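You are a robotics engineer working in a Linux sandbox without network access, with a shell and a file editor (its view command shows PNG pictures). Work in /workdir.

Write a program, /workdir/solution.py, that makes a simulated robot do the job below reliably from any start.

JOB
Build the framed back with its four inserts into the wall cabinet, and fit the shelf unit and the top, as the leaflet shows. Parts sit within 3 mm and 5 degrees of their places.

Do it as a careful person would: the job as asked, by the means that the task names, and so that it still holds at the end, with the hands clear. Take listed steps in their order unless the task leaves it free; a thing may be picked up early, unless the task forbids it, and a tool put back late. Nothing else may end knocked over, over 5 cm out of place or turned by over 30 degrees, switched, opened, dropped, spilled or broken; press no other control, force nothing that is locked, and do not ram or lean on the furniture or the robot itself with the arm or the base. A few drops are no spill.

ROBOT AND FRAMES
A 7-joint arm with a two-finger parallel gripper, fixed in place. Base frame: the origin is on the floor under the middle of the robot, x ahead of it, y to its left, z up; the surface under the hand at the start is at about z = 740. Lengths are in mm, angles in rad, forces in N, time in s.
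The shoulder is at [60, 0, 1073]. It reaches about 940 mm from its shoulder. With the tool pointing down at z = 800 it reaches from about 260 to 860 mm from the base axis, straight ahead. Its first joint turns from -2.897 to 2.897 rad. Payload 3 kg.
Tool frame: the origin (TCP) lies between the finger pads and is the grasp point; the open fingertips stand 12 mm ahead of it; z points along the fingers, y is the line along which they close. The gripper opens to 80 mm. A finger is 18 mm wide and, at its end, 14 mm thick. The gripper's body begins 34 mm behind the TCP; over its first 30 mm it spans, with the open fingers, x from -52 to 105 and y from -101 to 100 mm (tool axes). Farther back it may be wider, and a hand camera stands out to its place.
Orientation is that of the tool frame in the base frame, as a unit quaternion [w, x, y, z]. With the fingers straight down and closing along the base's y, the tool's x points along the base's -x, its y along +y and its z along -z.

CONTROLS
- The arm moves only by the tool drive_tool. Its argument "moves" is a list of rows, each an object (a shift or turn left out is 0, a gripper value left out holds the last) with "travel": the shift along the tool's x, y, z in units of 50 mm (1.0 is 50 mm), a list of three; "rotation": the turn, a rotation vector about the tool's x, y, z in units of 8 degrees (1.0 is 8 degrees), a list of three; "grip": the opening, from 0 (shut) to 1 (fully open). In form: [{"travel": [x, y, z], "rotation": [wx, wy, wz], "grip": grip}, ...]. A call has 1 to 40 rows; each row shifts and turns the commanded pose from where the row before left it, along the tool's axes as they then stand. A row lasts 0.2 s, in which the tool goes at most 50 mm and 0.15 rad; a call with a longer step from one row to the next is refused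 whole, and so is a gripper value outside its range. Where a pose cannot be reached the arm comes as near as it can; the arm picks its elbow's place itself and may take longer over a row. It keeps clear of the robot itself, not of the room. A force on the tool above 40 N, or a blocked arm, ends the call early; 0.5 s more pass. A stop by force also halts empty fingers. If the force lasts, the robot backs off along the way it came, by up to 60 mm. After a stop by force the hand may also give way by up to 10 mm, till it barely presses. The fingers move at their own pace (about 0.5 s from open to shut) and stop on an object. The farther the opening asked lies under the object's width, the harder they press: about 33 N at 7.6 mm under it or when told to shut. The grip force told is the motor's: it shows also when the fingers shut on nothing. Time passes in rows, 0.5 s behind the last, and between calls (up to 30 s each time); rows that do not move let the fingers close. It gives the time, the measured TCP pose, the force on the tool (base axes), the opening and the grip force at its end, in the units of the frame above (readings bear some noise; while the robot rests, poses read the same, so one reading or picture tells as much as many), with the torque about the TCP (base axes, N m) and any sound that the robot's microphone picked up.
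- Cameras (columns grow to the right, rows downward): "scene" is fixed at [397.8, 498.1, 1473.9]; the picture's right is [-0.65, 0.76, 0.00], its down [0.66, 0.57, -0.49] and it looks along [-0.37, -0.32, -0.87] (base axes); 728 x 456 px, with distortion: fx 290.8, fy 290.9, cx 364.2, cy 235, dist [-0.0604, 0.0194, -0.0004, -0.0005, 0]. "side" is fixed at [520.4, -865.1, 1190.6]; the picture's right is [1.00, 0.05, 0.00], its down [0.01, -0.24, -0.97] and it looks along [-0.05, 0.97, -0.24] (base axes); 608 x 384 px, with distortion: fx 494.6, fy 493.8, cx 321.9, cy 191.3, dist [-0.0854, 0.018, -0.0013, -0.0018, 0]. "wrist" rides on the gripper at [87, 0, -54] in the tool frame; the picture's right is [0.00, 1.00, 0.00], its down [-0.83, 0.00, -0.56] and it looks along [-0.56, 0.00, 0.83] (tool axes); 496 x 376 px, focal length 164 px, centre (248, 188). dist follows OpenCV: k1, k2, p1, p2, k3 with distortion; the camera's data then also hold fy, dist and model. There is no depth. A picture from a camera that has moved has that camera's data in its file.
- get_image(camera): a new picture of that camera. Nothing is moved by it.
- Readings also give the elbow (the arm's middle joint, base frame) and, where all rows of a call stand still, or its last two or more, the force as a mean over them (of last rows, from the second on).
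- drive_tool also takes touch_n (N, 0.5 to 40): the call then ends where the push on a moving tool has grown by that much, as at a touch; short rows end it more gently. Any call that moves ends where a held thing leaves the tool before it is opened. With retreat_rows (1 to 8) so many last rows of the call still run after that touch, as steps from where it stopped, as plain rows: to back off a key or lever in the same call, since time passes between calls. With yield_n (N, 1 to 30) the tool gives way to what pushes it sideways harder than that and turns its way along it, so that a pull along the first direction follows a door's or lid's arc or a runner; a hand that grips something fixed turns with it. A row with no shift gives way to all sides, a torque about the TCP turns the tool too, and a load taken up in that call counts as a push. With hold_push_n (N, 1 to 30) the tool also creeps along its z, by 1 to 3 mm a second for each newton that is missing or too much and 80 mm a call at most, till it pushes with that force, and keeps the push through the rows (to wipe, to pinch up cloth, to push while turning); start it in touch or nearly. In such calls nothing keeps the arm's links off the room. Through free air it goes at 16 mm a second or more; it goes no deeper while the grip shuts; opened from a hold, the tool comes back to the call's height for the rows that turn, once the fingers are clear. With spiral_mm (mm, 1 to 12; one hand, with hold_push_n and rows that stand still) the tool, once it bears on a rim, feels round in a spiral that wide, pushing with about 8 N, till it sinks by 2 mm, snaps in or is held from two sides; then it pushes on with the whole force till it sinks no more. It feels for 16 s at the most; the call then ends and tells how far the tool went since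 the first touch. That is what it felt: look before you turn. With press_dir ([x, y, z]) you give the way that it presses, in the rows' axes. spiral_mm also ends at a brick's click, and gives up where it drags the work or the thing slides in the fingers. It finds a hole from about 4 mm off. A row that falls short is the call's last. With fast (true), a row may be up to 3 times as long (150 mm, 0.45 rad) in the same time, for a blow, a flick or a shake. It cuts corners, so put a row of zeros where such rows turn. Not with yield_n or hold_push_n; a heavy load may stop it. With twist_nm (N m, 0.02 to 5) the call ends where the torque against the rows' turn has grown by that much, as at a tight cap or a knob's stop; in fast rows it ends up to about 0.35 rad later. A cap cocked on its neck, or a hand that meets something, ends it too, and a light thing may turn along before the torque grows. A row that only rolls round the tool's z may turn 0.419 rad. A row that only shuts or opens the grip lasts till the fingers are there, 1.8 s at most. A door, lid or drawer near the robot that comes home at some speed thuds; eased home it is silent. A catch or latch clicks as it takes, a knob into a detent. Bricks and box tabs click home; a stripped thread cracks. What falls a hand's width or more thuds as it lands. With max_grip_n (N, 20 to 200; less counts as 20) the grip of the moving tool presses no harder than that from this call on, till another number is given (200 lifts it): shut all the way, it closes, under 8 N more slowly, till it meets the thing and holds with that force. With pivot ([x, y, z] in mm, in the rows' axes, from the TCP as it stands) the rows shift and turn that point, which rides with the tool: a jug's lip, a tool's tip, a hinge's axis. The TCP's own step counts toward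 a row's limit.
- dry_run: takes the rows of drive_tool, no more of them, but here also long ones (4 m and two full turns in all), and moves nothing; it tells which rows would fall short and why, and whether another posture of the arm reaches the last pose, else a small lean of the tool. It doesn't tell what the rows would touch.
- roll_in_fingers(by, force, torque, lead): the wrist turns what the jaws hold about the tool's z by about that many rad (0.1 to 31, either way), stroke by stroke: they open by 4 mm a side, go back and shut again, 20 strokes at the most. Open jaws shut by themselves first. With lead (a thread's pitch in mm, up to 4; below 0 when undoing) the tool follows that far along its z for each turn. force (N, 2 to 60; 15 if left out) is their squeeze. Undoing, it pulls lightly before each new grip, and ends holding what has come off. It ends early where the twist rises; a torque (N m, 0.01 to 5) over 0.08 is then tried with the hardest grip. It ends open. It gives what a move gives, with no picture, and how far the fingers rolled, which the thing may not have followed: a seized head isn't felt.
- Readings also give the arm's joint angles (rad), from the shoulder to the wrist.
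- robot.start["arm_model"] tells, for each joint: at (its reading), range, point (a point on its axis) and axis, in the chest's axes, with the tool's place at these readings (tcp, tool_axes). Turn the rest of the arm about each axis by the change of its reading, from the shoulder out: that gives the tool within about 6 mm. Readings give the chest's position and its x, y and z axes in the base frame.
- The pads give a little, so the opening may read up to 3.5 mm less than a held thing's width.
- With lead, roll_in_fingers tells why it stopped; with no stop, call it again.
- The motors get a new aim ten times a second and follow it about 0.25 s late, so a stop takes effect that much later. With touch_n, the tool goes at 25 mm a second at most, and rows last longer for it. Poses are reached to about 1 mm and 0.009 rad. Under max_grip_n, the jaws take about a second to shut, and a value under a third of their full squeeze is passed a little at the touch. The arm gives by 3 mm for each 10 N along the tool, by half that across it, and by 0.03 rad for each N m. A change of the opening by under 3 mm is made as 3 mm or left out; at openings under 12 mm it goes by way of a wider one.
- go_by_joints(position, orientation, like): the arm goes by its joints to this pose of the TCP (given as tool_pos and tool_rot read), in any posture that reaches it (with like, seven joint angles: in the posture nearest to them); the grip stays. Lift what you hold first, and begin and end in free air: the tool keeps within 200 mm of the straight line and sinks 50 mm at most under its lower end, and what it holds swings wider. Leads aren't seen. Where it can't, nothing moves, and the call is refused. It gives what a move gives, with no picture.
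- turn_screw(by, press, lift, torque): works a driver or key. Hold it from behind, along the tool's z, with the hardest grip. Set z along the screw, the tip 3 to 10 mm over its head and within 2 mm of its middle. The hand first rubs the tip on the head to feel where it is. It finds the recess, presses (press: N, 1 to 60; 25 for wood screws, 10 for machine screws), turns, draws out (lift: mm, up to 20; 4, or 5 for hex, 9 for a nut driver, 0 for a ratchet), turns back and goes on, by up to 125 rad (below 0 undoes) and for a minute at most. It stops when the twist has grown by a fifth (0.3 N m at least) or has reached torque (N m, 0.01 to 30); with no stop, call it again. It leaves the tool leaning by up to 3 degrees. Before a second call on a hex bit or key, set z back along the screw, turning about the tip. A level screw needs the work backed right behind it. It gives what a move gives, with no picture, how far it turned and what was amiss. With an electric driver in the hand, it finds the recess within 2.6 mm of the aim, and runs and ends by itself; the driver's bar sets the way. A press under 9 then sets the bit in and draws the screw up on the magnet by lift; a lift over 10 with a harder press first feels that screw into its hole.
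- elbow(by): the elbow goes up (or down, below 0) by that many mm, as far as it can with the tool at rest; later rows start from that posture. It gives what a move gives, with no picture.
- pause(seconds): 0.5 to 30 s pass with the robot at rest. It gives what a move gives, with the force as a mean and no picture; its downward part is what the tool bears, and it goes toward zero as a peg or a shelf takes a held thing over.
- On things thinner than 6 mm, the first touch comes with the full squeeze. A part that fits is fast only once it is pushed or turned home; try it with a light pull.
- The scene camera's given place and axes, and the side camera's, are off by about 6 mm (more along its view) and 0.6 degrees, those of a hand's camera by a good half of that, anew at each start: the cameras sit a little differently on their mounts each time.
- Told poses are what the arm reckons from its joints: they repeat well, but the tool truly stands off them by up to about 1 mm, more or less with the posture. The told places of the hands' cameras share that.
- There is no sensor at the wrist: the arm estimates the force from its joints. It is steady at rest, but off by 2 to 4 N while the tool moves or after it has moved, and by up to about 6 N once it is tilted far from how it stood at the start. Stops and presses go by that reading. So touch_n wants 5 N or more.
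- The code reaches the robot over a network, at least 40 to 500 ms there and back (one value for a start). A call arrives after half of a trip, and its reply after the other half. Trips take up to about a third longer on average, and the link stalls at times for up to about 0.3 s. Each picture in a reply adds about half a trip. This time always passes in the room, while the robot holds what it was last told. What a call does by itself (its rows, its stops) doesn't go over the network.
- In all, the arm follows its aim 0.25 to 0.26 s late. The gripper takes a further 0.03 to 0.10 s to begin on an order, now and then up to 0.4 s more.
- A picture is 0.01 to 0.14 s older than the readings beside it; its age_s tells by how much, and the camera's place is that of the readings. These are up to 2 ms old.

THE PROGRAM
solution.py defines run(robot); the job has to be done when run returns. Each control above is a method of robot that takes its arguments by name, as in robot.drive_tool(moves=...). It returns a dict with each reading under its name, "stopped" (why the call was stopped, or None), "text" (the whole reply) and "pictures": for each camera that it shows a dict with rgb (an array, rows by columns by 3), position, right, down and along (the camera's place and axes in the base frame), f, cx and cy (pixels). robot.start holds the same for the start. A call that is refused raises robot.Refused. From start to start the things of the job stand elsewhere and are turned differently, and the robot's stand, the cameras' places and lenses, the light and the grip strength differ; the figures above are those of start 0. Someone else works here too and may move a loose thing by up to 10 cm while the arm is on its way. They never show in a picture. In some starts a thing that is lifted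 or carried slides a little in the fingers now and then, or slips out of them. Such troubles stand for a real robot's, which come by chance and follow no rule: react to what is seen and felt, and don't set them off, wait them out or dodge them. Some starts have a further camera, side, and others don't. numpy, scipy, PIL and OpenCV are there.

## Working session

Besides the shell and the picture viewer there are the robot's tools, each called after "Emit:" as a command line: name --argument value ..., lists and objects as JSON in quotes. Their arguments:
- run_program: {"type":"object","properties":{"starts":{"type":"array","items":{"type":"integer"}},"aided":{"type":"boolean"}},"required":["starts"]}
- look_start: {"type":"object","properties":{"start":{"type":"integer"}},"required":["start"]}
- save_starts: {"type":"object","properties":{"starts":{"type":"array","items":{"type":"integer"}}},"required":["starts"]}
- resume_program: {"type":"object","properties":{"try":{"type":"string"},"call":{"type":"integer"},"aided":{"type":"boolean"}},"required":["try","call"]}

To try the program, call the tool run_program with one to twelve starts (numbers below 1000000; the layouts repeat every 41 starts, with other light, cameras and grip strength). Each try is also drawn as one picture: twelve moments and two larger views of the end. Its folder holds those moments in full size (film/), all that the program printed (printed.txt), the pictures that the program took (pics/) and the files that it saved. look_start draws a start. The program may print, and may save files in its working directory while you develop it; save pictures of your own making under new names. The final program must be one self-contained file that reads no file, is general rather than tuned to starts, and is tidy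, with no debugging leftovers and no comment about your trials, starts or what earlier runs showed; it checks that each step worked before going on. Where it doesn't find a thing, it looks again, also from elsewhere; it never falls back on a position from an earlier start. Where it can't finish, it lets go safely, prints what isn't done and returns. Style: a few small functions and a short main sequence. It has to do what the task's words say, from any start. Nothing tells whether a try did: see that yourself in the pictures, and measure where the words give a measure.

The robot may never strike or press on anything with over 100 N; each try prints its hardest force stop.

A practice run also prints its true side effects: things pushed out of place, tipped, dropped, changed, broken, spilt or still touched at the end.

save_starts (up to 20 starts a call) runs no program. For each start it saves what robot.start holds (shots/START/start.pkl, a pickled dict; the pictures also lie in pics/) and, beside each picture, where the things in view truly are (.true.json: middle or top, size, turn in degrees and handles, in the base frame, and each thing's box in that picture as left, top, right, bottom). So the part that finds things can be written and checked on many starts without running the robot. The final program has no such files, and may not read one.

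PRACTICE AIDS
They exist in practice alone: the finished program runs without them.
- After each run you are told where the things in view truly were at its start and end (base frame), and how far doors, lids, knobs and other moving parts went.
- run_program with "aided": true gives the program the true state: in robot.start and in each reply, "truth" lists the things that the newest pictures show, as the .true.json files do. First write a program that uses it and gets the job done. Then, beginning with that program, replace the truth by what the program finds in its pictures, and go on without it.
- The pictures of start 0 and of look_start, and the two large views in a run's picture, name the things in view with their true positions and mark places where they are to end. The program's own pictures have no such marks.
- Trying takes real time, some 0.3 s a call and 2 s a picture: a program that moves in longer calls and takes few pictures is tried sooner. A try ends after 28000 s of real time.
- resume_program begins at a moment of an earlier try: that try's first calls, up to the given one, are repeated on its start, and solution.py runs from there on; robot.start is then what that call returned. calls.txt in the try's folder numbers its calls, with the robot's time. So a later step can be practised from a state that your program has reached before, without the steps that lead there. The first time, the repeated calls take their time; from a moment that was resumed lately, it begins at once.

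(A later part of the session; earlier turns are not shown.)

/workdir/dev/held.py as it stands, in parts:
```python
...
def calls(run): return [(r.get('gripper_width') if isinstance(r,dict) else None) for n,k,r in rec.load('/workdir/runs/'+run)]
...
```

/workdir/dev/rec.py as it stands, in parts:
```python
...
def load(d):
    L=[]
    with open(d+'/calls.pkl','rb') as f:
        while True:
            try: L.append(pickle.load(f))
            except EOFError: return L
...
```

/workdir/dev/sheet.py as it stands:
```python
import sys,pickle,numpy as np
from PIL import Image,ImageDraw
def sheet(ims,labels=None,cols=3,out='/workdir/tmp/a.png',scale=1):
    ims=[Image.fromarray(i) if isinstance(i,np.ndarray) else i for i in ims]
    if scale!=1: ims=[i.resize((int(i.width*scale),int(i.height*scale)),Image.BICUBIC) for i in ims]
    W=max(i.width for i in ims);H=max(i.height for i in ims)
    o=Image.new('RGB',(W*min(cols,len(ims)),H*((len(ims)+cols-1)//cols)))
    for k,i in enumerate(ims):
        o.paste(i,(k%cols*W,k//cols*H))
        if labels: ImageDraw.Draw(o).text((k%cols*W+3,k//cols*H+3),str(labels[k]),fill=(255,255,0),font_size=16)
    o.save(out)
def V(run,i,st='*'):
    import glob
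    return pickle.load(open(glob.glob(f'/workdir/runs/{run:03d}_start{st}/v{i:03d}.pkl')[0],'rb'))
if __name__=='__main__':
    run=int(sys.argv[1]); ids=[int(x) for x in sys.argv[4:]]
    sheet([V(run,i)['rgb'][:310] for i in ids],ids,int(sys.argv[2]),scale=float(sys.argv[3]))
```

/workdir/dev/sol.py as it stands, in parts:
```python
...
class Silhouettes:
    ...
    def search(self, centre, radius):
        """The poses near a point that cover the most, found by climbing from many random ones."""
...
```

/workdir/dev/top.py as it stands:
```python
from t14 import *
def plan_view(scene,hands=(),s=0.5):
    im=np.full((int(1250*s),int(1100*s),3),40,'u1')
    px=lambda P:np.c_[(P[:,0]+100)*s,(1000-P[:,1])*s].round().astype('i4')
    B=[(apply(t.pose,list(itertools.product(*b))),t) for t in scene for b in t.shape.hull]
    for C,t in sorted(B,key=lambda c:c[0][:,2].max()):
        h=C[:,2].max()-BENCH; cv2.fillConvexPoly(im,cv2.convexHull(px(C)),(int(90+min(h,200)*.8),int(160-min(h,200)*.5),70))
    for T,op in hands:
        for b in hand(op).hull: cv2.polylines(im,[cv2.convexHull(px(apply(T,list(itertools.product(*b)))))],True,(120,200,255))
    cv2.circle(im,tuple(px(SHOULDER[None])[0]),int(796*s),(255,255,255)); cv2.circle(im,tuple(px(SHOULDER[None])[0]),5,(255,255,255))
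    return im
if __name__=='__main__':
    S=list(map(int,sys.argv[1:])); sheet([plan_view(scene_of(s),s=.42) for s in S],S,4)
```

View /workdir/tmp/a.png

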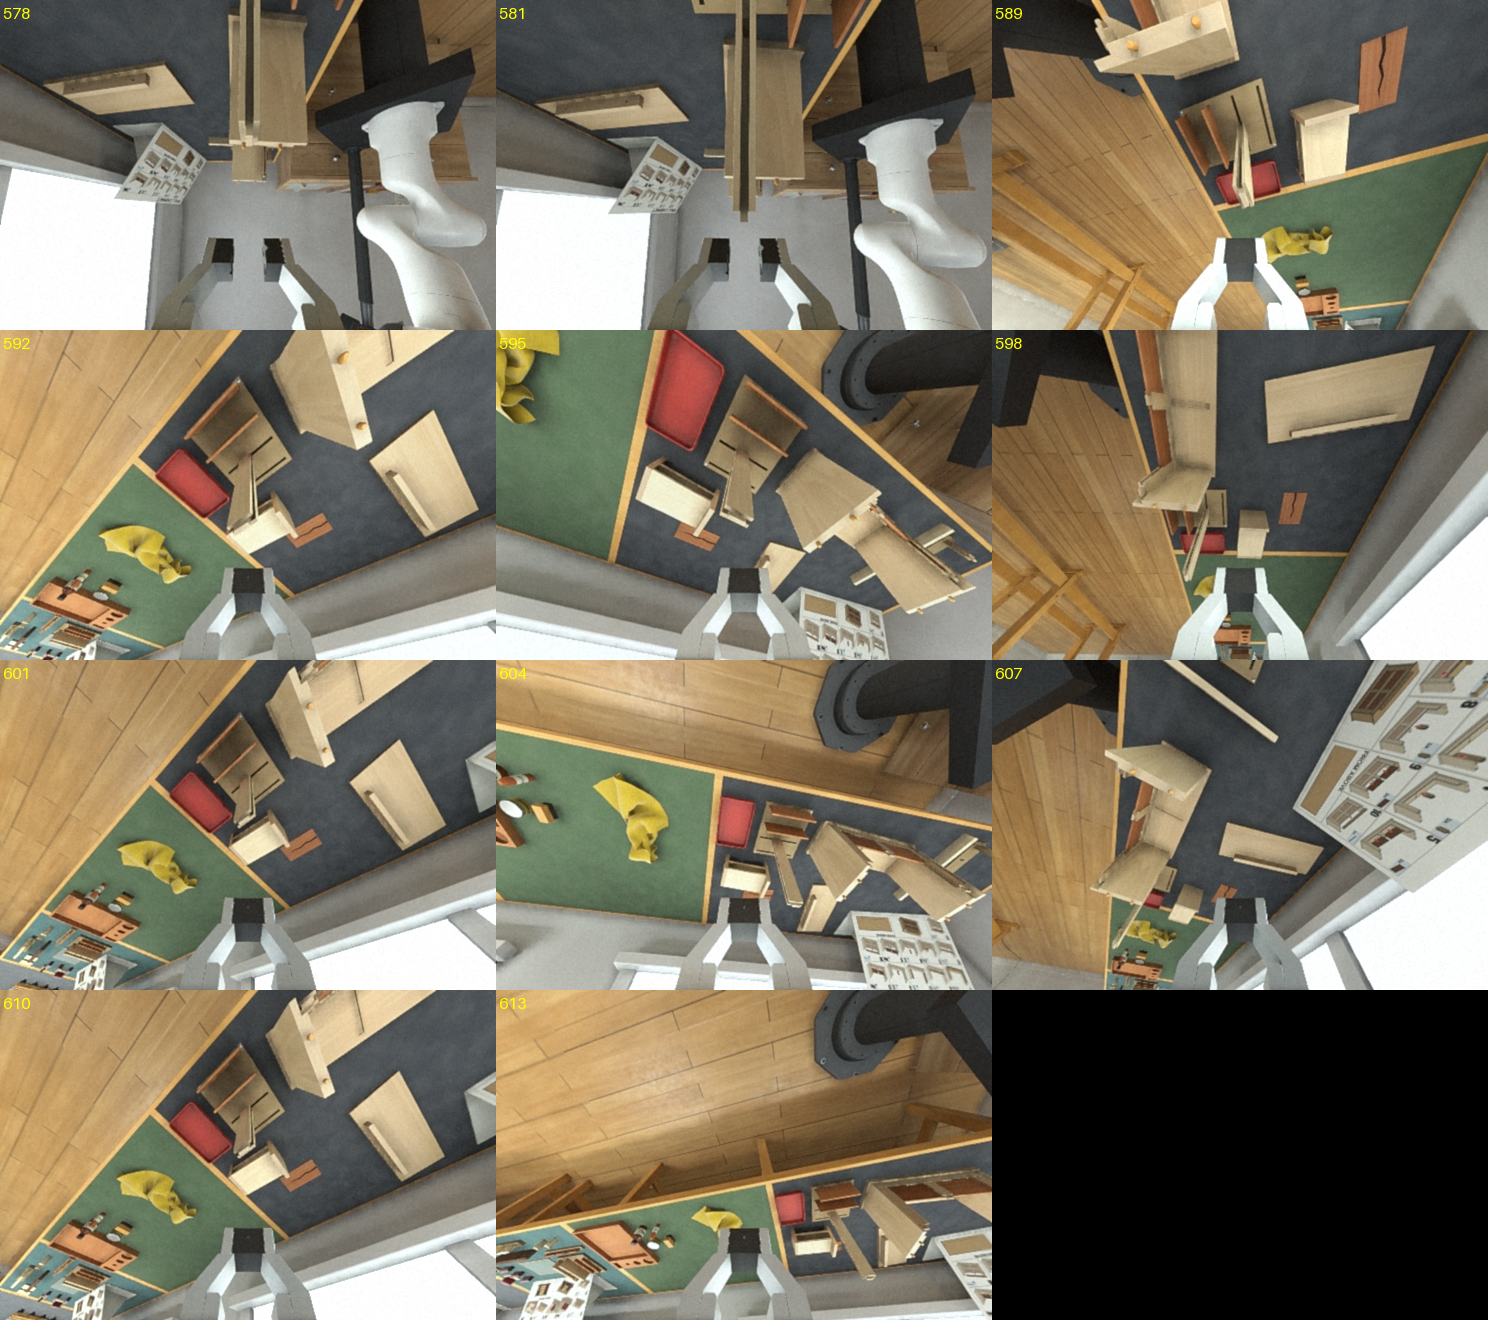

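```bash
cd /workdir/dev && cat dv.py | head -60; cat rp.py; sed -n '/#585/,$p' ../runs/036_start290/log.txt | grep 'middle rail' | head -40; sed -n '/#20[5-9] /,/#23[5-9] /p' ../runs/036_start326/log.txt | cut -c1-170
```

```text
import os; os.environ['OMP_NUM_THREADS']='1'; os.environ['OPENBLAS_NUM_THREADS']='1'
import sys; sys.path.insert(0,'/workdir/dev')
from sol import *
import sol, time, pickle, glob
from sheet import sheet, V
np.set_printoptions(suppress=True,precision=2,linewidth=170)
def pp(T): return np.r_[T[:3,3],Rotation.from_matrix(T[:3,:3]).as_euler('xyz',degrees=True)]
def draw(v,things,scene=None,z=2,box=None,col=(0,255,0)):
    im=cv2.resize(v.image.clip(0,255).astype('u1'),None,fx=z,fy=z,interpolation=cv2.INTER_CUBIC)
    for t in things:
        if t.pose is None: continue
        u=Edges(v,t,things if scene is None else scene,np.eye(4)).pixels
        for p in u: cv2.circle(im,(int((p[0]+.5)*z*16-8),int((p[1]+.5)*z*16-8)),8,col,-1,cv2.LINE_AA,4)
    return im[:310*z] if box is None else im[box[1]*z:box[3]*z,box[0]*z:box[2]*z]

import rec
def views_of(d,mount=None,idx=False):
    L=rec.load(glob.glob('/workdir/runs/'+d)[0]); out={}; mount=MOUNT.copy() if mount is None else mount
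    for n,(name,kw,r) in enumerate(L):
        if isinstance(r,str): continue
        if name=='get_image' and kw['camera']=='wrist': out[n]=View(r['pictures']['wrist'],last['tool_pos'],last['gripper_width'],mount)
        elif 'tool_pos' in r: last=r
    return out if idx else list(out.values())
def step_pics(run,step):
    """call numbers of the pictures in a step"""
    out=[];on=False
    for l in open(f'/workdir/runs/{run}/log.txt'):
        if l.startswith('STEP'): on=int(l.split()[1])==step
        if on and l.strip().endswith('picture'): out.append(int(l.split()[0][1:]))
    return out
class A_: 
    def __init__(s): s.mount=MOUNT.copy()
def state(run,n=None):
    fs=sorted(glob.glob(f'/workdir/runs/{run}/state*.pkl'),key=lambda f:int(f.split('state')[-1][:-4]))
    if n is not None: fs=[f for f in fs if int(f.split('state')[-1][:-4])<=n]
    a=A_(); sc,ex=rec.restore(a,fs[-1]); return a,sc
def pics(run,step,which=None):
    a,sc=state(run); vs=views_of(run,a.mount,True); ids=step_pics(run,step)
    return [vs[i] for i in (ids if which is None else [ids[k] for k in which])]
"""Replay a run's recorded replies from a saved state up to a call number; returns arm, scene."""
from top import *
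sol.shift=shift
class End(BaseException): pass
class Fake:
    class Refused(Exception): pass
    def __init__(s,run,n0,n1):
        s.L=rec.load('/workdir/runs/'+run); s.n=n0; s.n1=n1
        s.start=next(r for _,_,r in s.L[n0::-1] if not isinstance(r,str) and 'tool_pos' in r)
    def __getattr__(s,name):
        def call(**kw):
            if s.n>=s.n1 or s.n+1>=len(s.L): raise End
            s.n+=1; nm,_,r=s.L[s.n]
            if nm!=name: print('replay diverges at',s.n,nm,name); raise End
            if isinstance(r,str): raise s.Refused(r)
            return r
        return call
def replay(run,n1,drop=None,quiet=True):
    fs=sorted(int(f.split('state')[-1][:-4]) for f in glob.glob(f'/workdir/runs/{run}/state*.pkl'))
    n0=max(n for n in fs[:-1] if n<n1); r=Fake(run,n0,n1); arm=Arm(r); scene=rec.restore(arm,f'/workdir/runs/{run}/state{n0}.pkl')[0]
    fetch0=sol.fetch; todo=[drop] if drop else []
    def clumsy(arm,shape,seats,scene):
        seat=fetch0(arm,shape,seats,scene)
        if todo:
            todo.pop(); load,arm.load=arm.load,None
            for _ in range(3+(drop=='swing')): arm.read(r.drive_tool())
            arm.aim=arm.pose; arm.load=load; raise Dropped()
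        return seat
    sol.fetch=clumsy
    with contextlib.redirect_stdout(io.StringIO() if quiet else sys.stdout):
        try: build(arm,FRAME+FILLING,scene)
        except End: pass
        except Trouble as t: print('trouble',t,file=sys.stderr); arm.tb=t.__traceback__
    sol.fetch=fetch0
    return arm,scene
def frame_of(tb,name):
    while tb:
        if tb.tb_frame.f_code.co_name==name: f=tb.tb_frame.f_locals
        tb=tb.tb_next
    return f
def keep(arm,scene,name,**extra):
    class R: n=0
    cwd=os.getcwd(); os.chdir('/workdir/tmp'); rec.save(R,arm,scene,joints=arm.joints,pose=arm.pose,opening=arm.opening,**extra); os.rename('state0.pkl',name+'.pkl'); os.chdir(cwd)
def back(name):
    a=A_(); sc,ex=rec.restore(a,f'/workdir/tmp/{name}.pkl'); a.__dict__.update(ex); return a,sc
def gym_replay(run,step,n1=10**6,quiet=True):
    """Replay one practice drop of a gym run; returns arm, scene (arm.tb = traceback of a Trouble)."""
    L=open(f'/workdir/runs/{run}/log.txt').read().split('\n'); i=next(i for i,l in enumerate(L) if l.startswith(f'STEP {step} '))
    n0=int(L[i-1].split()[-1]); name=L[i].split(None,2)[2]; kind=next((l.split()[-1] for l in L[i:] if 'practice drop' in l),None)
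    r=Fake(run,n0,n1); arm=Arm(r); scene=rec.restore(arm,f'/workdir/runs/{run}/state{n0}.pkl')[0]; only=[]; f0,c0=sol.fetch,sol.choose_part
    def clumsy(arm,shape,seats,scene):
        seat=f0(arm,shape,seats,scene)
        if not only:
            only.append(arm.load); load,arm.load=arm.load,None
            for _ in range(3+(kind=='swing')): arm.read(r.drive_tool())
            arm.aim=arm.pose; arm.load=load; raise Dropped()
        if in_cabinet(seat): raise End
        return seat
    sol.fetch=clumsy; sol.choose_part=lambda sh,se,sc:(only[0],choose_hold(only[0],se,without(only[0],sc),15)) if only else c0(sh,se,sc)
    shape,places=next(s for s in FRAME+FILLING if NAMES[s[0]].startswith(name))
    with contextlib.redirect_stdout(io.StringIO() if quiet else sys.stdout):
        try: install(arm,shape,open_seats(shape,places,scene),scene)
        except End as t: arm.tb=t.__traceback__
        except Trouble as t: print('trouble',t,file=sys.stderr); arm.tb=t.__traceback__
    sol.fetch,sol.choose_part=f0,c0; arm.part=only[0] if only else None
    return arm,scene
! dropped middle rail at [658.95  60.95 961.9 ] home [659.15  61.52 872.32]
    middle rail 2 0.36 0.32 [652.  55. 871.] [-0.99 -0.08 -0.13]
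    middle rail 3 0.34 0.3 [650.  75. 867.] [ 0.95 -0.09  0.3 ]
    middle rail 3 0.32 0.28 [448. 187. 828.] [0.83 0.52 0.23]
    middle rail 3 0.31 0.56 [439. 213. 856.] [ 0.96 -0.28  0.08]
    middle rail 3 0.31 0.27 [432. 213. 842.] [ 0.84 -0.55 -0.05]
    middle rail 1 0.31 0.05 [ 437. -137.  776.] [-0.03 -0.06  1.  ]
    middle rail 2 0.31 0.31 [ 553. -156.  861.] [-0.85 -0.31 -0.43]
    middle rail 0 0.31 -0.23 [ 547. -144.  792.] [0.42 0.28 0.86]
    middle rail 3 0.31 0.34 [ 463. -119.  839.] [ 0.73  0.18 -0.66]
    middle rail 2 0.31 0.34 [ 571. -108.  852.] [-0.82  0.55 -0.16]
    middle rail 0 0.3 0.3 [528. 244. 768.] [-0. -0.  1.]
    middle rail 4 0.25 0.25 [850. 171. 746.] [ 0.  1. -0.]
    middle rail 4 0.24 0.24 [840. 166. 760.] [ 0.  1. -0.]
    middle rail 0 0.17 0.59 [486.  19. 768.] [-0.  0.  1.]
    middle rail 4 0.16 0.32 [478.  19. 760.] [-0.  1. -0.]
    middle rail 2 0.31 0.3 [ 629. -223.  852.] [-0.73  0.65 -0.21]
    middle rail 3 0.31 0.3 [ 635. -279.  855.] [ 0.93 -0.22  0.3 ]
    middle rail 1 0.31 -0.16 [ 691. -221.  823.] [0.65 0.1  0.76]
    middle rail 4 0.31 0.27 [ 673. -258.  790.] [ 0.61  0.75 -0.25]
    middle rail 5 0.31 0.32 [ 576. -207.  808.] [-0.11 -0.88  0.47]
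    middle rail 3 0.31 0.36 [ 474. -270.  864.] [ 0.99  0.07 -0.14]
    middle rail 1 0.31 -0.23 [ 576. -197.  752.] [0.19 0.11 0.98]
    middle rail 4 0.31 0.29 [ 480. -274.  800.] [-0.43  0.9  -0.  ]
    middle rail 1 0.31 -0.21 [ 471. -287.  813.] [ 0.04 -0.1   0.99]
    middle rail 0 0.31 0.62 [ 609. -105.  768.] [-0. -0.  1.]
    middle rail 3 0.31 0.27 [353. 365. 849.] [ 0.87  0.39 -0.3 ]
    middle rail 4 0.3 0.65 [488. 275. 760.] [ 0.  1. -0.]
    middle rail 0 0.3 0.3 [525. 256. 754.] [-0. -0.  1.]
    middle rail 0 0.29 -0.02 [ 981. -204.  768.] [ 0. -0.  1.]
    middle rail 0 0.29 -0.03 [ 981. -229.  768.] [-0.  0.  1.]
    middle rail 0 0.29 -0.21 [515. 252. 768.] [ 0. -0.  1.]
    middle rail 4 0.27 0.4 [ 977. -199.  760.] [-0.  1.  0.]
    middle rail 4 0.27 0.45 [ 999. -223.  760.] [-0.  1.  0.]
    middle rail 0 0.26 -0.24 [385. 236. 768.] [0. 0. 1.]
    middle rail 0 0.26 -0.07 [ 955. -187.  767.] [0. 0. 1.]
    middle rail 0 0.23 -0.27 [689. 412. 754.] [-0. -0.  1.]
    middle rail 4 0.22 0.44 [473.  18. 745.] [-0.  1. -0.]
    middle rail 4 0.19 0.42 [372. 119. 746.] [ 0.  1. -0.]
    middle rail 4 0.17 0.36 [478.  19. 760.] [0. 1. 0.]
  #205 picture
   fit middle rail 0.92 [ 0.    0.03 -0.06  0.05  0.01 -0.01] 0.92 [ 0.    0.03 -0.09  0.05  0.01 -0.01]
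  #206 drive t=389.4 p=[384.9, 540.1, 783.1] F=[1.5, -2.4, 0.3] T=[0.16, 0.04, 0.03] w=11.5 
   at [ 0.  0. 18.  0.  0.  0.] [-0.21  0.59 17.7   0.15  0.02 -0.2 ] 
  #207 drive t=390.7 p=[385.2, 539.3, 780.1] F=[-0.2, -1.1, -2.4] T=[0.05, -0.06, 0.02] w=11.5 
   at [ 0.  0. 15.  0.  0.  0.] [ 0.09 -0.21 14.7   0.15  0.02 -0.2 ] 
  #208 drive t=392.4 p=[385.0, 547.0, 773.5] F=[-0.5, -1.8, -2.4] T=[0.15, -0.25, 0.08] w=11.5 stopped in row 5: the arm was blocked (hand on something out
   at [ 0.  0. -3.  0.  0.  0.] [ 0.52  7.63  7.04  1.19 -0.66  0.31] STOP
  #209 drive t=395.9 p=[385.6, 547.8, 774.1] F=[2.6, -0.9, -3.5] T=[0.1, 0.19, -0.05] w=11.5 
  #210 drive t=397.7 p=[385.3, 548.5, 773.5] F=[1.4, -1.2, -1.5] T=[0.16, 0.08, -0.04] w=11.5 stopped in row 5: the arm was blocked (hand on something out
   at [ 0.  0. -3.  0.  0.  0.] [ 0.58  9.17  7.32  1.05 -0.35  0.16] STOP
  #212 picture
   fit middle rail 0.92 [ 0.   -0.01 -0.04 -0.05 -0.01  0.04] 0.92 [ 0.   -0.01 -0.05 -0.06 -0.04  0.04]
   end [ 0.61  9.08  7.22  1.1  -0.39  0.16] left 9.5
   RETRY
  #213 drive t=400.0 p=[385.3, 547.4, 780.7] F=[0.0, -1.0, -2.7] T=[0.09, -0.02, -0.06] w=11.5 
  #214 drive t=401.6 p=[385.2, 538.4, 780.9] F=[0.1, -0.7, -2.5] T=[-0.01, 0.04, -0.08] w=11.5 
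   at [ 0.   -0.9  16.55  0.    0.    0.  ] [ 0.33 -1.56 15.76 -0.28  0.06  0.2 ] 
  #215 drive t=402.8 p=[385.3, 538.5, 778.2] F=[-1.1, -2.3, -2.5] T=[0.23, -0.2, 0.03] w=11.5 
   at [ 0.   -0.9  13.55  0.    0.    0.  ] [ 0.43 -1.46 13.06 -0.28  0.06  0.2 ] 
  #216 drive t=404.6 p=[385.8, 546.1, 774.7] F=[-1.0, -0.5, -4.1] T=[0.06, -0.37, 0.05] w=11.5 stopped in row 5: the arm was blocked (hand on something out
   at [ 0.  -0.9 -3.   0.   0.   0. ] [ 1.47  6.39  8.45  0.86 -0.58  0.61] STOP
  #217 drive t=408.0 p=[385.7, 547.8, 774.1] F=[0.6, 0.2, -4.0] T=[0.05, -0.05, 0.03] w=11.5 
  #218 drive t=409.6 p=[385.3, 548.9, 774.4] F=[0.6, -0.1, -2.3] T=[0.0, -0.1, 0.02] w=11.5 stopped in row 4: the arm was blocked (hand on something out
   at [ 0.  -0.9 -3.   0.   0.   0. ] [ 0.87  9.45  7.95  1.22 -0.56  0.46] STOP
  #220 picture
   fit middle rail 0.92 [ 0.   -0.01  0.04 -0.04  0.    0.03] 0.93 [ 0.   -0.05  0.43  0.02  0.33  0.06]
   end [ 0.84  9.46  7.91  1.23 -0.51  0.44] left 10.6
   RETRY
  #221 drive t=411.8 p=[385.6, 547.6, 781.0] F=[-0.4, -0.7, -5.1] T=[0.07, -0.2, -0.07] w=11.5 
  #222 drive t=413.5 p=[384.8, 539.7, 781.6] F=[-0.4, -2.2, -2.0] T=[0.06, -0.1, 0.03] w=11.5 
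   at [ 0.    0.7  17.61  0.    0.    0.  ] [-0.21 -0.06 16.4  -0.27 -0.07 -0.13] 
  #223 drive t=414.7 p=[385.0, 540.0, 778.5] F=[1.4, -1.9, -1.2] T=[0.01, 0.03, 0.1] w=11.5 
   at [ 0.    0.7  14.61  0.    0.    0.  ] [-0.01  0.24 13.3  -0.27 -0.07 -0.13] 
  #224 drive t=416.4 p=[386.2, 547.6, 776.0] F=[1.3, -1.1, -2.1] T=[-0.01, -0.05, -0.01] w=11.5 stopped in row 4: the arm was blocked (hand on something out
   at [ 0.   0.7 -3.   0.   0.   0. ] [ 1.6   8.25  9.68  1.15 -0.48  0.23] STOP
  #225 drive t=419.8 p=[385.9, 548.3, 774.5] F=[1.2, -1.8, -1.9] T=[0.18, 0.17, -0.01] w=11.5 
  #226 drive t=421.4 p=[386.4, 549.3, 774.6] F=[-0.4, -1.0, -3.6] T=[0.04, 0.0, 0.02] w=11.5 stopped in row 4: the arm was blocked (hand on something out
   at [ 0.   0.7 -3.   0.   0.   0. ] [ 1.72  9.9   8.45  0.89 -0.46  0.12] STOP
  #228 picture
   fit middle rail 0.92 [ 0.   -0.02  0.01  0.05 -0.    0.05] 0.93 [ 0.   -0.05  0.39  0.1   0.33  0.07]
   end [ 1.67  9.93  8.36  1.   -0.51  0.13] left 10.7
   RETRY
  #229 drive t=423.6 p=[386.0, 548.5, 781.6] F=[1.9, -0.1, -1.2] T=[-0.08, 0.27, -0.04] w=11.5 
  #230 drive t=425.2 p=[385.6, 538.6, 782.1] F=[1.2, 0.1, -2.6] T=[-0.08, 0.26, -0.12] w=11.5 
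   at [ 1.  -0.3 17.7  0.   0.   0. ] [ 0.65 -1.2  16.89  0.04  0.2   0.13] 
  #231 drive t=426.4 p=[385.6, 538.9, 779.5] F=[-0.1, -1.3, -1.7] T=[0.08, 0.07, -0.02] w=11.5 
   at [ 1.  -0.3 14.7  0.   0.   0. ] [ 0.67 -0.93 14.29  0.04  0.2   0.17] 
  #232 drive t=427.9 p=[385.9, 543.8, 777.0] F=[0.4, 1.4, -3.7] T=[-0.17, -0.04, -0.07] w=11.5 stopped in row 4: the arm was blocked (hand on something out
   at [ 1.  -0.3 -3.   0.   0.   0. ] [ 1.2   4.2  11.17  0.69 -0.15  0.28] STOP
  #233 drive t=431.3 p=[385.9, 545.3, 776.3] F=[1.0, -2.7, -4.6] T=[0.27, 0.03, 0.0] w=11.5 
  #234 drive t=432.8 p=[386.5, 549.4, 776.1] F=[0.0, -0.5, -4.0] T=[0.08, -0.13, -0.02] w=11.5 stopped in row 4: the arm was blocked (hand on something out
   at [ 1.  -0.3 -3.   0.   0.   0. ] [ 2.09  9.98  9.62  1.44 -0.46  0.53] STOP
  #236 picture
```

```bash
cd /workdir/dev && sed -n '/#17[0-9] /,/#206 /p' ../runs/036_start326/log.txt | cut -c1-170; sed -n '/#236 /,/STEP 4/p' ../runs/036_start326/log.txt | cut -c1-170 | head -90;  python3 -c "
import rec
L=rec.load('../runs/036_start326')
print(L[208][2]['text'])
"
```

```text
  #170 drive t=332.2 p=[522.5, 218.6, 908.3] F=[2.5, -1.2, 6.0] T=[-0.03, 0.35, -0.03] w=12.0 
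   at [ 0.5  0.  -3.   0.   0.   0. ] [ 0.34  0.11 -0.03 -0.05 -0.11  0.01] 
  #172 picture
   held [ 0.   -0.5   0.   -0.19 -0.   -0.02]
   fit carcass 0.91 [ 0.34 -0.21 -0.07 -0.   -0.    0.09] 0.91 [ 0.37 -0.31 -0.11  0.   -0.    0.13]
   end [-0.21 -0.19 -0.07 -0.1  -0.08 -0.14] left -0.0
  #173 drive t=335.2 p=[522.6, 218.6, 908.3] F=[3.0, -0.6, -1.8] T=[0.03, 0.2, -0.02] w=17.1 
  #174 drive t=336.7 p=[522.2, 218.8, 937.8] F=[0.3, -1.1, -2.3] T=[-0.04, 0.06, -0.03] w=17.1 
  #175 drive t=337.7 p=[521.7, 219.1, 987.8] F=[2.2, -1.6, -1.4] T=[0.18, 0.15, -0.09] w=17.1 
   travel 40 2 [20, 0]
  #176 drive t=338.7 p=[521.4, 219.8, 1008.3] F=[0.3, 0.6, -1.8] T=[-0.06, -0.06, -0.16] w=17.1 
  #177 go_by t=342.9 p=[421.9, 189.6, 1009.3] F=[0.1, -1.4, -1.5] T=[0.08, 0.04, 0.02] w=17.1 
  #179 picture
   seen 0.87 [-0.63 -0.79  0.1  -0.33  0.11 -0.01] [ 0.08  0.06 -0.14 -0.    0.    0.13]
   shift middle rail 13.3 [ -50.    0.  -25.   -0.   -0. -180.] [0.  1.5 0.  0.  0.  0. ] [ -0.01 -35.     0.17  -0.02   0.03  -0.  ] None
  #180 drive t=350.2 p=[421.9, 189.7, 1009.3] F=[0.1, -1.3, -1.5] T=[0.06, 0.03, 0.02] w=17.1 
   travel 40 2 [0, 0]
  #181 go_by t=352.4 p=[373.9, 479.8, 1003.8] F=[0.4, -0.2, -3.1] T=[-0.08, -0.12, -0.18] w=17.1 
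  #183 picture
   travel 29 2 [0, 100]
  #184 go_by t=356.7 p=[360.8, 563.1, 954.9] F=[0.4, 1.1, -3.2] T=[-0.3, -0.12, -0.06] w=17.1 
  #185 drive t=361.4 p=[360.9, 562.9, 854.7] F=[0.0, -1.0, -2.3] T=[-0.07, -0.08, 0.0] w=17.1 
  #187 picture
   watch [('carcass', 0.89), ('middle rail', 0.92), ('top rail', 0.97)]
   far fit 0.93 [-0.18 -0.24  0.4   0.03 -0.05  0.04]
  #188 drive t=365.7 p=[360.6, 563.4, 805.3] F=[1.8, 0.3, -3.0] T=[-0.05, 0.26, -0.02] w=17.1 
  #190 picture
   near fit 0.93 [ 0.03  0.13 -0.16  0.03 -0.03  0.01]
  #191 drive t=369.5 p=[361.0, 563.3, 765.7] F=[1.8, -0.7, -0.3] T=[0.0, 0.07, -0.09] w=17.1 
  #192 drive t=370.5 p=[360.7, 563.8, 765.2] F=[0.6, -1.3, -1.6] T=[0.12, -0.06, -0.1] w=11.5 
   gripped 11.5 [ 0.44 -0.65 -0.01 -0.03 -0.22  0.03]
  #193 drive t=373.1 p=[360.3, 563.3, 855.2] F=[1.6, -2.2, -2.6] T=[0.18, 0.12, -0.04] w=11.5 
   travel 30 2 [100, 100]
  #194 drive t=375.0 p=[360.7, 564.0, 956.0] F=[0.9, -0.3, -3.5] T=[-0.12, 0.03, -0.03] w=11.5 
  #195 go_by t=375.9 p=[384.6, 540.4, 936.1] F=[-0.4, -0.5, -2.4] T=[0.02, -0.02, -0.19] w=11.5 
  #196 drive t=380.6 p=[384.7, 539.5, 835.5] F=[-1.6, -1.8, -2.8] T=[0.15, -0.06, -0.06] w=11.5 
  #198 picture
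  #199 drive t=382.7 p=[384.9, 540.1, 815.7] F=[2.0, 0.1, -0.6] T=[-0.05, 0.05, -0.09] w=11.5 
  #201 picture
   fit middle rail 0.91 [ 0.    0.11 -0.24  0.03  0.01 -0.22] 0.91 [ 0.    0.12 -0.37  0.02  0.02 -0.22]
  #202 drive t=385.5 p=[384.7, 540.0, 802.5] F=[0.4, -2.5, -1.1] T=[0.16, -0.03, -0.03] w=11.5 
  #203 drive t=386.6 p=[385.1, 539.4, 790.9] F=[-0.3, -1.0, -1.2] T=[0.01, -0.17, 0.06] w=11.5 
  #205 picture
   fit middle rail 0.92 [ 0.    0.03 -0.06  0.05  0.01 -0.01] 0.92 [ 0.    0.03 -0.09  0.05  0.01 -0.01]
  #206 drive t=389.4 p=[384.9, 540.1, 783.1] F=[1.5, -2.4, 0.3] T=[0.16, 0.04, 0.03] w=11.5 
  #236 picture
   fit middle rail 0.93 [ 0.   -0.01  0.06 -0.    0.02  0.02] 0.93 [ 0.   -0.03  0.34  0.04  0.28  0.04]
   end [ 2.07 10.    9.7   1.41 -0.46  0.47] left 12.6
   RETRY
  #237 drive t=435.1 p=[387.4, 548.8, 783.7] F=[0.0, -0.8, -1.3] T=[0.16, -0.12, -0.12] w=11.5 
! withdraw
  #238 drive t=436.4 p=[387.6, 548.9, 826.6] F=[-0.1, -0.2, -2.5] T=[0.01, -0.13, -0.09] w=11.5 
   travel 31 2 [120, 100]
  #239 drive t=438.4 p=[387.9, 548.5, 945.9] F=[2.0, -0.8, -3.1] T=[-0.02, 0.13, -0.16] w=11.5 
  #240 go_by t=439.5 p=[384.7, 539.9, 936.0] F=[1.7, -0.3, -2.7] T=[0.1, 0.22, -0.1] w=11.5 
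  #241 drive t=444.1 p=[385.0, 539.9, 836.3] F=[0.9, -2.8, -2.7] T=[0.17, 0.0, 0.14] w=11.5 
  #243 picture
  #244 drive t=446.2 p=[385.2, 540.2, 816.5] F=[1.1, -1.4, -4.5] T=[0.14, -0.09, 0.13] w=11.5 
  #246 picture
   fit middle rail 0.92 [ 0.   -0.01 -0.   -0.04  0.02  0.02] 0.92 [ 0.   -0.02  0.19 -0.01  0.22  0.03]
  #247 drive t=449.0 p=[385.2, 540.1, 802.7] F=[-1.3, 0.5, -2.8] T=[-0.04, -0.29, 0.09] w=11.5 
  #248 drive t=450.1 p=[385.1, 540.2, 791.3] F=[0.2, -0.9, -2.1] T=[0.09, -0.06, -0.03] w=11.5 
  #250 picture
   fit middle rail 0.92 [ 0.   -0.    0.04  0.    0.03  0.01] 0.92 [ 0.   -0.01  0.18  0.02  0.19  0.01]
  #251 drive t=453.3 p=[384.7, 539.9, 783.2] F=[1.7, -1.7, -1.1] T=[0.11, 0.09, -0.03] w=11.5 
   at [ 0.  0. 18.  0.  0.  0.] [-0.12  0.14 17.85 -0.06 -0.29 -0.05] 
  #252 drive t=454.6 p=[384.9, 540.2, 779.7] F=[0.5, -3.1, -2.9] T=[0.23, -0.14, 0.01] w=11.5 
   at [ 0.  0. 15.  0.  0.  0.] [ 0.08  0.44 14.35 -0.06 -0.29 -0.05] 
  #253 drive t=456.2 p=[385.4, 545.7, 771.6] F=[1.3, -1.8, -2.5] T=[0.08, -0.09, -0.02] w=11.5 
   at [ 0.  0. -3.  0.  0.  0.] [ 0.86  6.3   5.38  0.88 -0.77  0.06] 
  #255 picture
   fit middle rail 0.93 [ 0.    0.   -0.04  0.03 -0.01  0.  ] 0.93 [ 0.   -0.   -0.    0.03  0.    0.  ]
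   end [ 0.76  6.28  5.37  0.92 -0.67  0.13] left 7.8
   RETRY
  #256 drive t=458.5 p=[383.9, 540.6, 770.4] F=[-1.6, -0.5, -2.2] T=[0.01, -0.26, 0.03] w=11.5 
  #257 drive t=459.9 p=[383.4, 539.3, 779.7] F=[-0.7, -1.7, -4.7] T=[0.14, -0.15, -0.17] w=11.5 
   at [-1.    0.4  14.82  0.    0.    0.  ] [-1.42 -0.44 14.31 -0.03 -0.28 -0.04] 
  #258 drive t=461.1 p=[384.0, 540.5, 776.5] F=[2.2, -1.6, -2.0] T=[0.2, 0.15, -0.09] w=11.5 
   at [-1.    0.4  11.82  0.    0.    0.  ] [-0.82  0.76 11.11 -0.03 -0.28 -0.04] 
  #259 drive t=462.8 p=[383.5, 544.6, 768.0] F=[1.2, -0.5, -1.2] T=[0.06, -0.07, -0.06] w=11.5 
   at [-1.   0.4 -3.   0.   0.   0. ] [-1.15  5.06  2.08  0.57 -0.53  0.06] 
  #261 picture
   fit middle rail 0.93 [ 0.    0.02  0.    0.03 -0.   -0.02] 0.93 [ 0.    0.01 -0.    0.03 -0.02 -0.02]
   end [-1.13  5.08  2.03  0.68 -0.5   0.13] left 3.8
   RETRY
  #262 drive t=465.0 p=[384.3, 540.1, 769.9] F=[2.5, -1.5, -2.2] T=[0.2, 0.27, -0.18] w=11.5 
  #263 drive t=466.5 p=[385.0, 537.9, 776.0] F=[0.1, 0.9, -2.2] T=[-0.13, 0.01, -0.16] w=11.5 
   at [ 0.   -1.5  10.84  0.    0.    0.  ] [ 0.15 -1.81 10.61 -0.01 -0.26 -0.06] 
  #264 drive t=467.7 p=[384.8, 538.6, 772.9] F=[1.9, -1.2, -1.0] T=[0.07, 0.16, 0.04] w=11.5 
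   at [ 0.   -1.5   7.84  0.    0.    0.  ] [-0.05 -1.11  7.51 -0.01 -0.26 -0.06] 
  #265 drive t=469.1 p=[383.6, 543.1, 768.4] F=[1.2, -1.3, -4.0] T=[0.13, 0.14, -0.07] w=11.5 
   at [ 0.  -1.5 -3.   0.   0.   0. ] [-0.98  3.5   2.48  0.59 -0.51  0.19] 
  #267 picture
   fit middle rail 0.93 [ 0.   -0.   -0.03  0.02 -0.02  0.  ] 0.93 [ 0.    0.   -0.06  0.02 -0.07 -0.  ]
   end [-1.12  3.46  2.4   0.69 -0.49  0.16] left 4.2
   RETRY
  #268 drive t=471.4 p=[384.8, 537.9, 769.6] F=[0.2, -1.2, -2.4] T=[0.09, 0.17, 0.03] w=11.5 
  #269 drive t=472.8 p=[387.8, 539.7, 776.5] F=[2.8, -1.6, -2.7] T=[0.16, 0.22, -0.14] w=11.5 
   at [ 2.5  -0.3  11.21  0.    0.    0.  ] [ 2.95 -0.   11.06  0.02 -0.26 -0.06] 
  #270 drive t=474.1 p=[387.4, 539.7, 773.5] F=[-1.2, -1.7, -3.2] T=[0.19, -0.1, -0.03] w=11.5 
   at [ 2.5  -0.3   8.21  0.    0.    0.  ] [ 2.55 -0.    8.06  0.02 -0.26 -0.06] 
  #271 drive t=475.7 p=[388.2, 544.8, 770.9] F=[0.0, -1.6, -1.9] T=[0.08, -0.06, -0.06] w=11.5 
   at [ 2.5 -0.3 -3.   0.   0.   0. ] [ 3.53  5.42  4.77  0.87 -0.52  0.05] 
  #273 picture
   fit middle rail 0.93 [ 0.   -0.01  0.01  0.01 -0.01  0.01] 0.93 [ 0.   -0.01  0.01  0.   -0.04  0.01]
   end [ 3.59  5.4   4.72  0.89 -0.59  0.08] left 7.0
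   RETRY
  #274 drive t=477.9 p=[387.5, 539.6, 770.4] F=[2.0, -0.1, -1.9] T=[0.06, 0.19, -0.04] w=11.5 
  #275 drive t=479.6 p=[382.1, 539.5, 779.3] F=[-0.4, -0.2, -2.0] T=[0.09, -0.04, -0.13] w=11.5 
   at [-2.5  0.  14.   0.   0.   0. ] [-2.74 -0.21 13.85  0.03 -0.26 -0.04] 
  #276 drive t=480.8 p=[382.1, 539.3, 776.8] F=[-0.2, -1.8, -1.8] T=[0.17, -0.01, -0.02] w=11.5 
   at [-2.5  0.  11.   0.   0.   0. ] [-2.74 -0.41 11.35  0.03 -0.26 -0.04] 
  #277 drive t=482.3 p=[382.1, 541.3, 764.9] F=[2.0, -3.4, 1.3] T=[0.21, 0.41, -0.08] w=11.5 
   at [-2.5  0.  -3.   0.   0.   0. ] [-2.78  1.53 -0.4   0.05 -0.01  0.06] 
  #279 picture
   fit middle rail 0.93 [ 0.   -0.01 -0.04 -0.11  0.01  0.03] 0.93 [ 0.   -0.02 -0.04 -0.12  0.03  0.03]
   end [-2.61  1.51 -0.51 -0.01 -0.18  0.05] left -0.2
  #280 drive t=484.9 p=[382.2, 542.4, 765.0] F=[1.1, -2.2, -0.6] T=[0.29, 0.16, -0.14] w=16.5 
  #281 drive t=486.4 p=[382.3, 543.0, 795.3] F=[-1.3, -0.2, -3.4] T=[0.11, -0.04, -0.23] w=16.5 
  #282 drive t=487.4 p=[381.8, 543.2, 844.8] F=[1.8, 0.2, -2.8] T=[-0.16, 0.13, -0.25] w=16.5 
== state 282
STEP 3 muntin
   hold muntin 2.5 [ -0.   0. -60.   0.  12.   0.] [0. 0. 0. 0. 0. 0.]
  #283 drive t=489.5 p=[382.3, 543.5, 845.8] F=[1.2, -0.6, -5.1] T=[-0.04, 0.03, -0.28] w=16.5 
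   travel 39 3 [100, 0]
  #284 drive t=491.7 p=[381.8, 545.2, 947.0] F=[0.9, -1.9, -1.0] T=[0.11, -0.07, -0.06] w=16.5 
  #285 go_by t=499.3 p=[183.2, 525.6, 1200.0] F=[-1.1, -1.5, -2.8] T=[0.26, -0.08, -0.16] w=16.5 
  #286 go_by t=501.1 p=[186.3, 543.9, 894.5] F=[1.0, -0.2, -2.7] T=[0.13, 0.13, -0.01] w=16.5 
  #288 picture
   watch [('top rail', 0.93)]
   far fit 0.84 [ 0.49 -0.16  0.06  0.   -0.03 -0.04]
  #289 drive t=505.2 p=[187.5, 543.2, 844.0] F=[1.8, -0.3, -3.4] T=[0.16, 0.16, 0.08] w=16.5 
  #291 picture
   near fit 0.80 [-0.08 -0.04 -0.07  0.   -0.01 -0.02]
  #292 drive t=509.2 p=[187.3, 543.4, 804.1] F=[-1.7, 0.3, -0.6] T=[0.05, -0.17, -0.05] w=16.5 
clock: 392.4
tool_pos: [385.0, 547.0, 773.5]
tool_rot: [-0.006, 0.922, 0.386, 0.008]
wrist_force: [-0.5, -1.8, -2.4]
torque: [0.15, -0.25, 0.08]
gripper_width: 11.5
grip_force: 33.4
joint angles: [1.257, 0.728, -0.223, 1.859, 0.279, 0.565, -3.081]
elbow: [161.1, 252.0, 1255.1]
joints allow a turn about the tool's z of: [5.585, -1.222]
the wrist leant on something, up to 47 N
chest position: [-0.2, -0.0, 1073.0]
chest axes: [[1.0, 0.0, 0.0001], [0.0, 1.0, 0.0], [-0.0001, 0.0, 1.0]]
hardest press of base, trunk or arm so far: 46 N
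stops so far: 1
stopped in row 5: the arm was blocked (hand on something outside); the commanded pose is now the measured one
```

```bash
cd /workdir/dev && cat > t99.py <<'E'
from dv import *
import re
for d in sorted(glob.glob('/workdir/runs/0[0-3]*')):
    try: f=open(d+'/calls.pkl','rb')
    except: continue
    n=-1; out=[]
    while True:
        try: name,kw,r=pickle.load(f)
        except Exception: break
        n+=1
        if isinstance(r,dict):
            m=re.search(r'.*leant.*',r.get('text',''))
            if m: out.append((n,m.group(0),r['joint angles']))
    if out:
        print(d[14:],len(out))
        for o in out[:3]+out[-1:]: print('   ',o)
E
python3 t99.py
```

```text
031_start4 6
    (155, 'the forearm leant on something, up to 5 N', [0.991, 1.051, 0.005, 1.251, -0.005, 0.84, 0.997])
    (179, 'the forearm leant on something, up to 9 N', [1.007, 0.988, 0.021, 1.372, -0.026, 0.78, 0.253])
    (284, 'the wrist leant on something, up to 7 N', [0.663, 0.927, 0.253, 1.532, -0.305, 0.714, 1.047])
    (455, 'the wrist leant on something, up to 8 N', [1.208, 0.913, 0.028, 1.189, -0.019, 1.025, 0.443])
031_start5 1
    (337, 'the forearm leant on something, up to 8 N', [0.079, 0.895, 0.485, 1.7, -0.599, 0.702, 1.663])
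    (337, 'the forearm leant on something, up to 8 N', [0.079, 0.895, 0.485, 1.7, -0.599, 0.702, 1.663])
036_start299 10
    (133, 'the wrist leant on something, up to 11 N', [0.897, 0.335, 0.047, 2.508, -0.953, 0.527, -0.614])
    (134, 'the wrist leant on something, up to 17 N', [0.895, 0.333, 0.047, 2.51, -0.953, 0.525, -0.62])
    (141, 'the wrist leant on something, up to 16 N', [0.895, 0.333, 0.049, 2.512, -0.958, 0.522, -0.611])
    (422, 'the wrist leant on something, up to 14 N', [1.477, 0.714, -0.26, 1.918, 0.333, 0.553, 0.206])
036_start326 37
    (208, 'the wrist leant on something, up to 47 N', [1.257, 0.728, -0.223, 1.859, 0.279, 0.565, -3.081])
    (209, 'the wrist leant on something, up to 18 N', [1.251, 0.73, -0.218, 1.855, 0.276, 0.564, -3.079])
    (210, 'the wrist leant on something, up to 47 N', [1.246, 0.731, -0.213, 1.848, 0.269, 0.574, -3.072])
    (281, 'the wrist leant on something, up to 10 N', [1.269, 0.677, -0.239, 1.876, 0.255, 0.62, -3.054])
```

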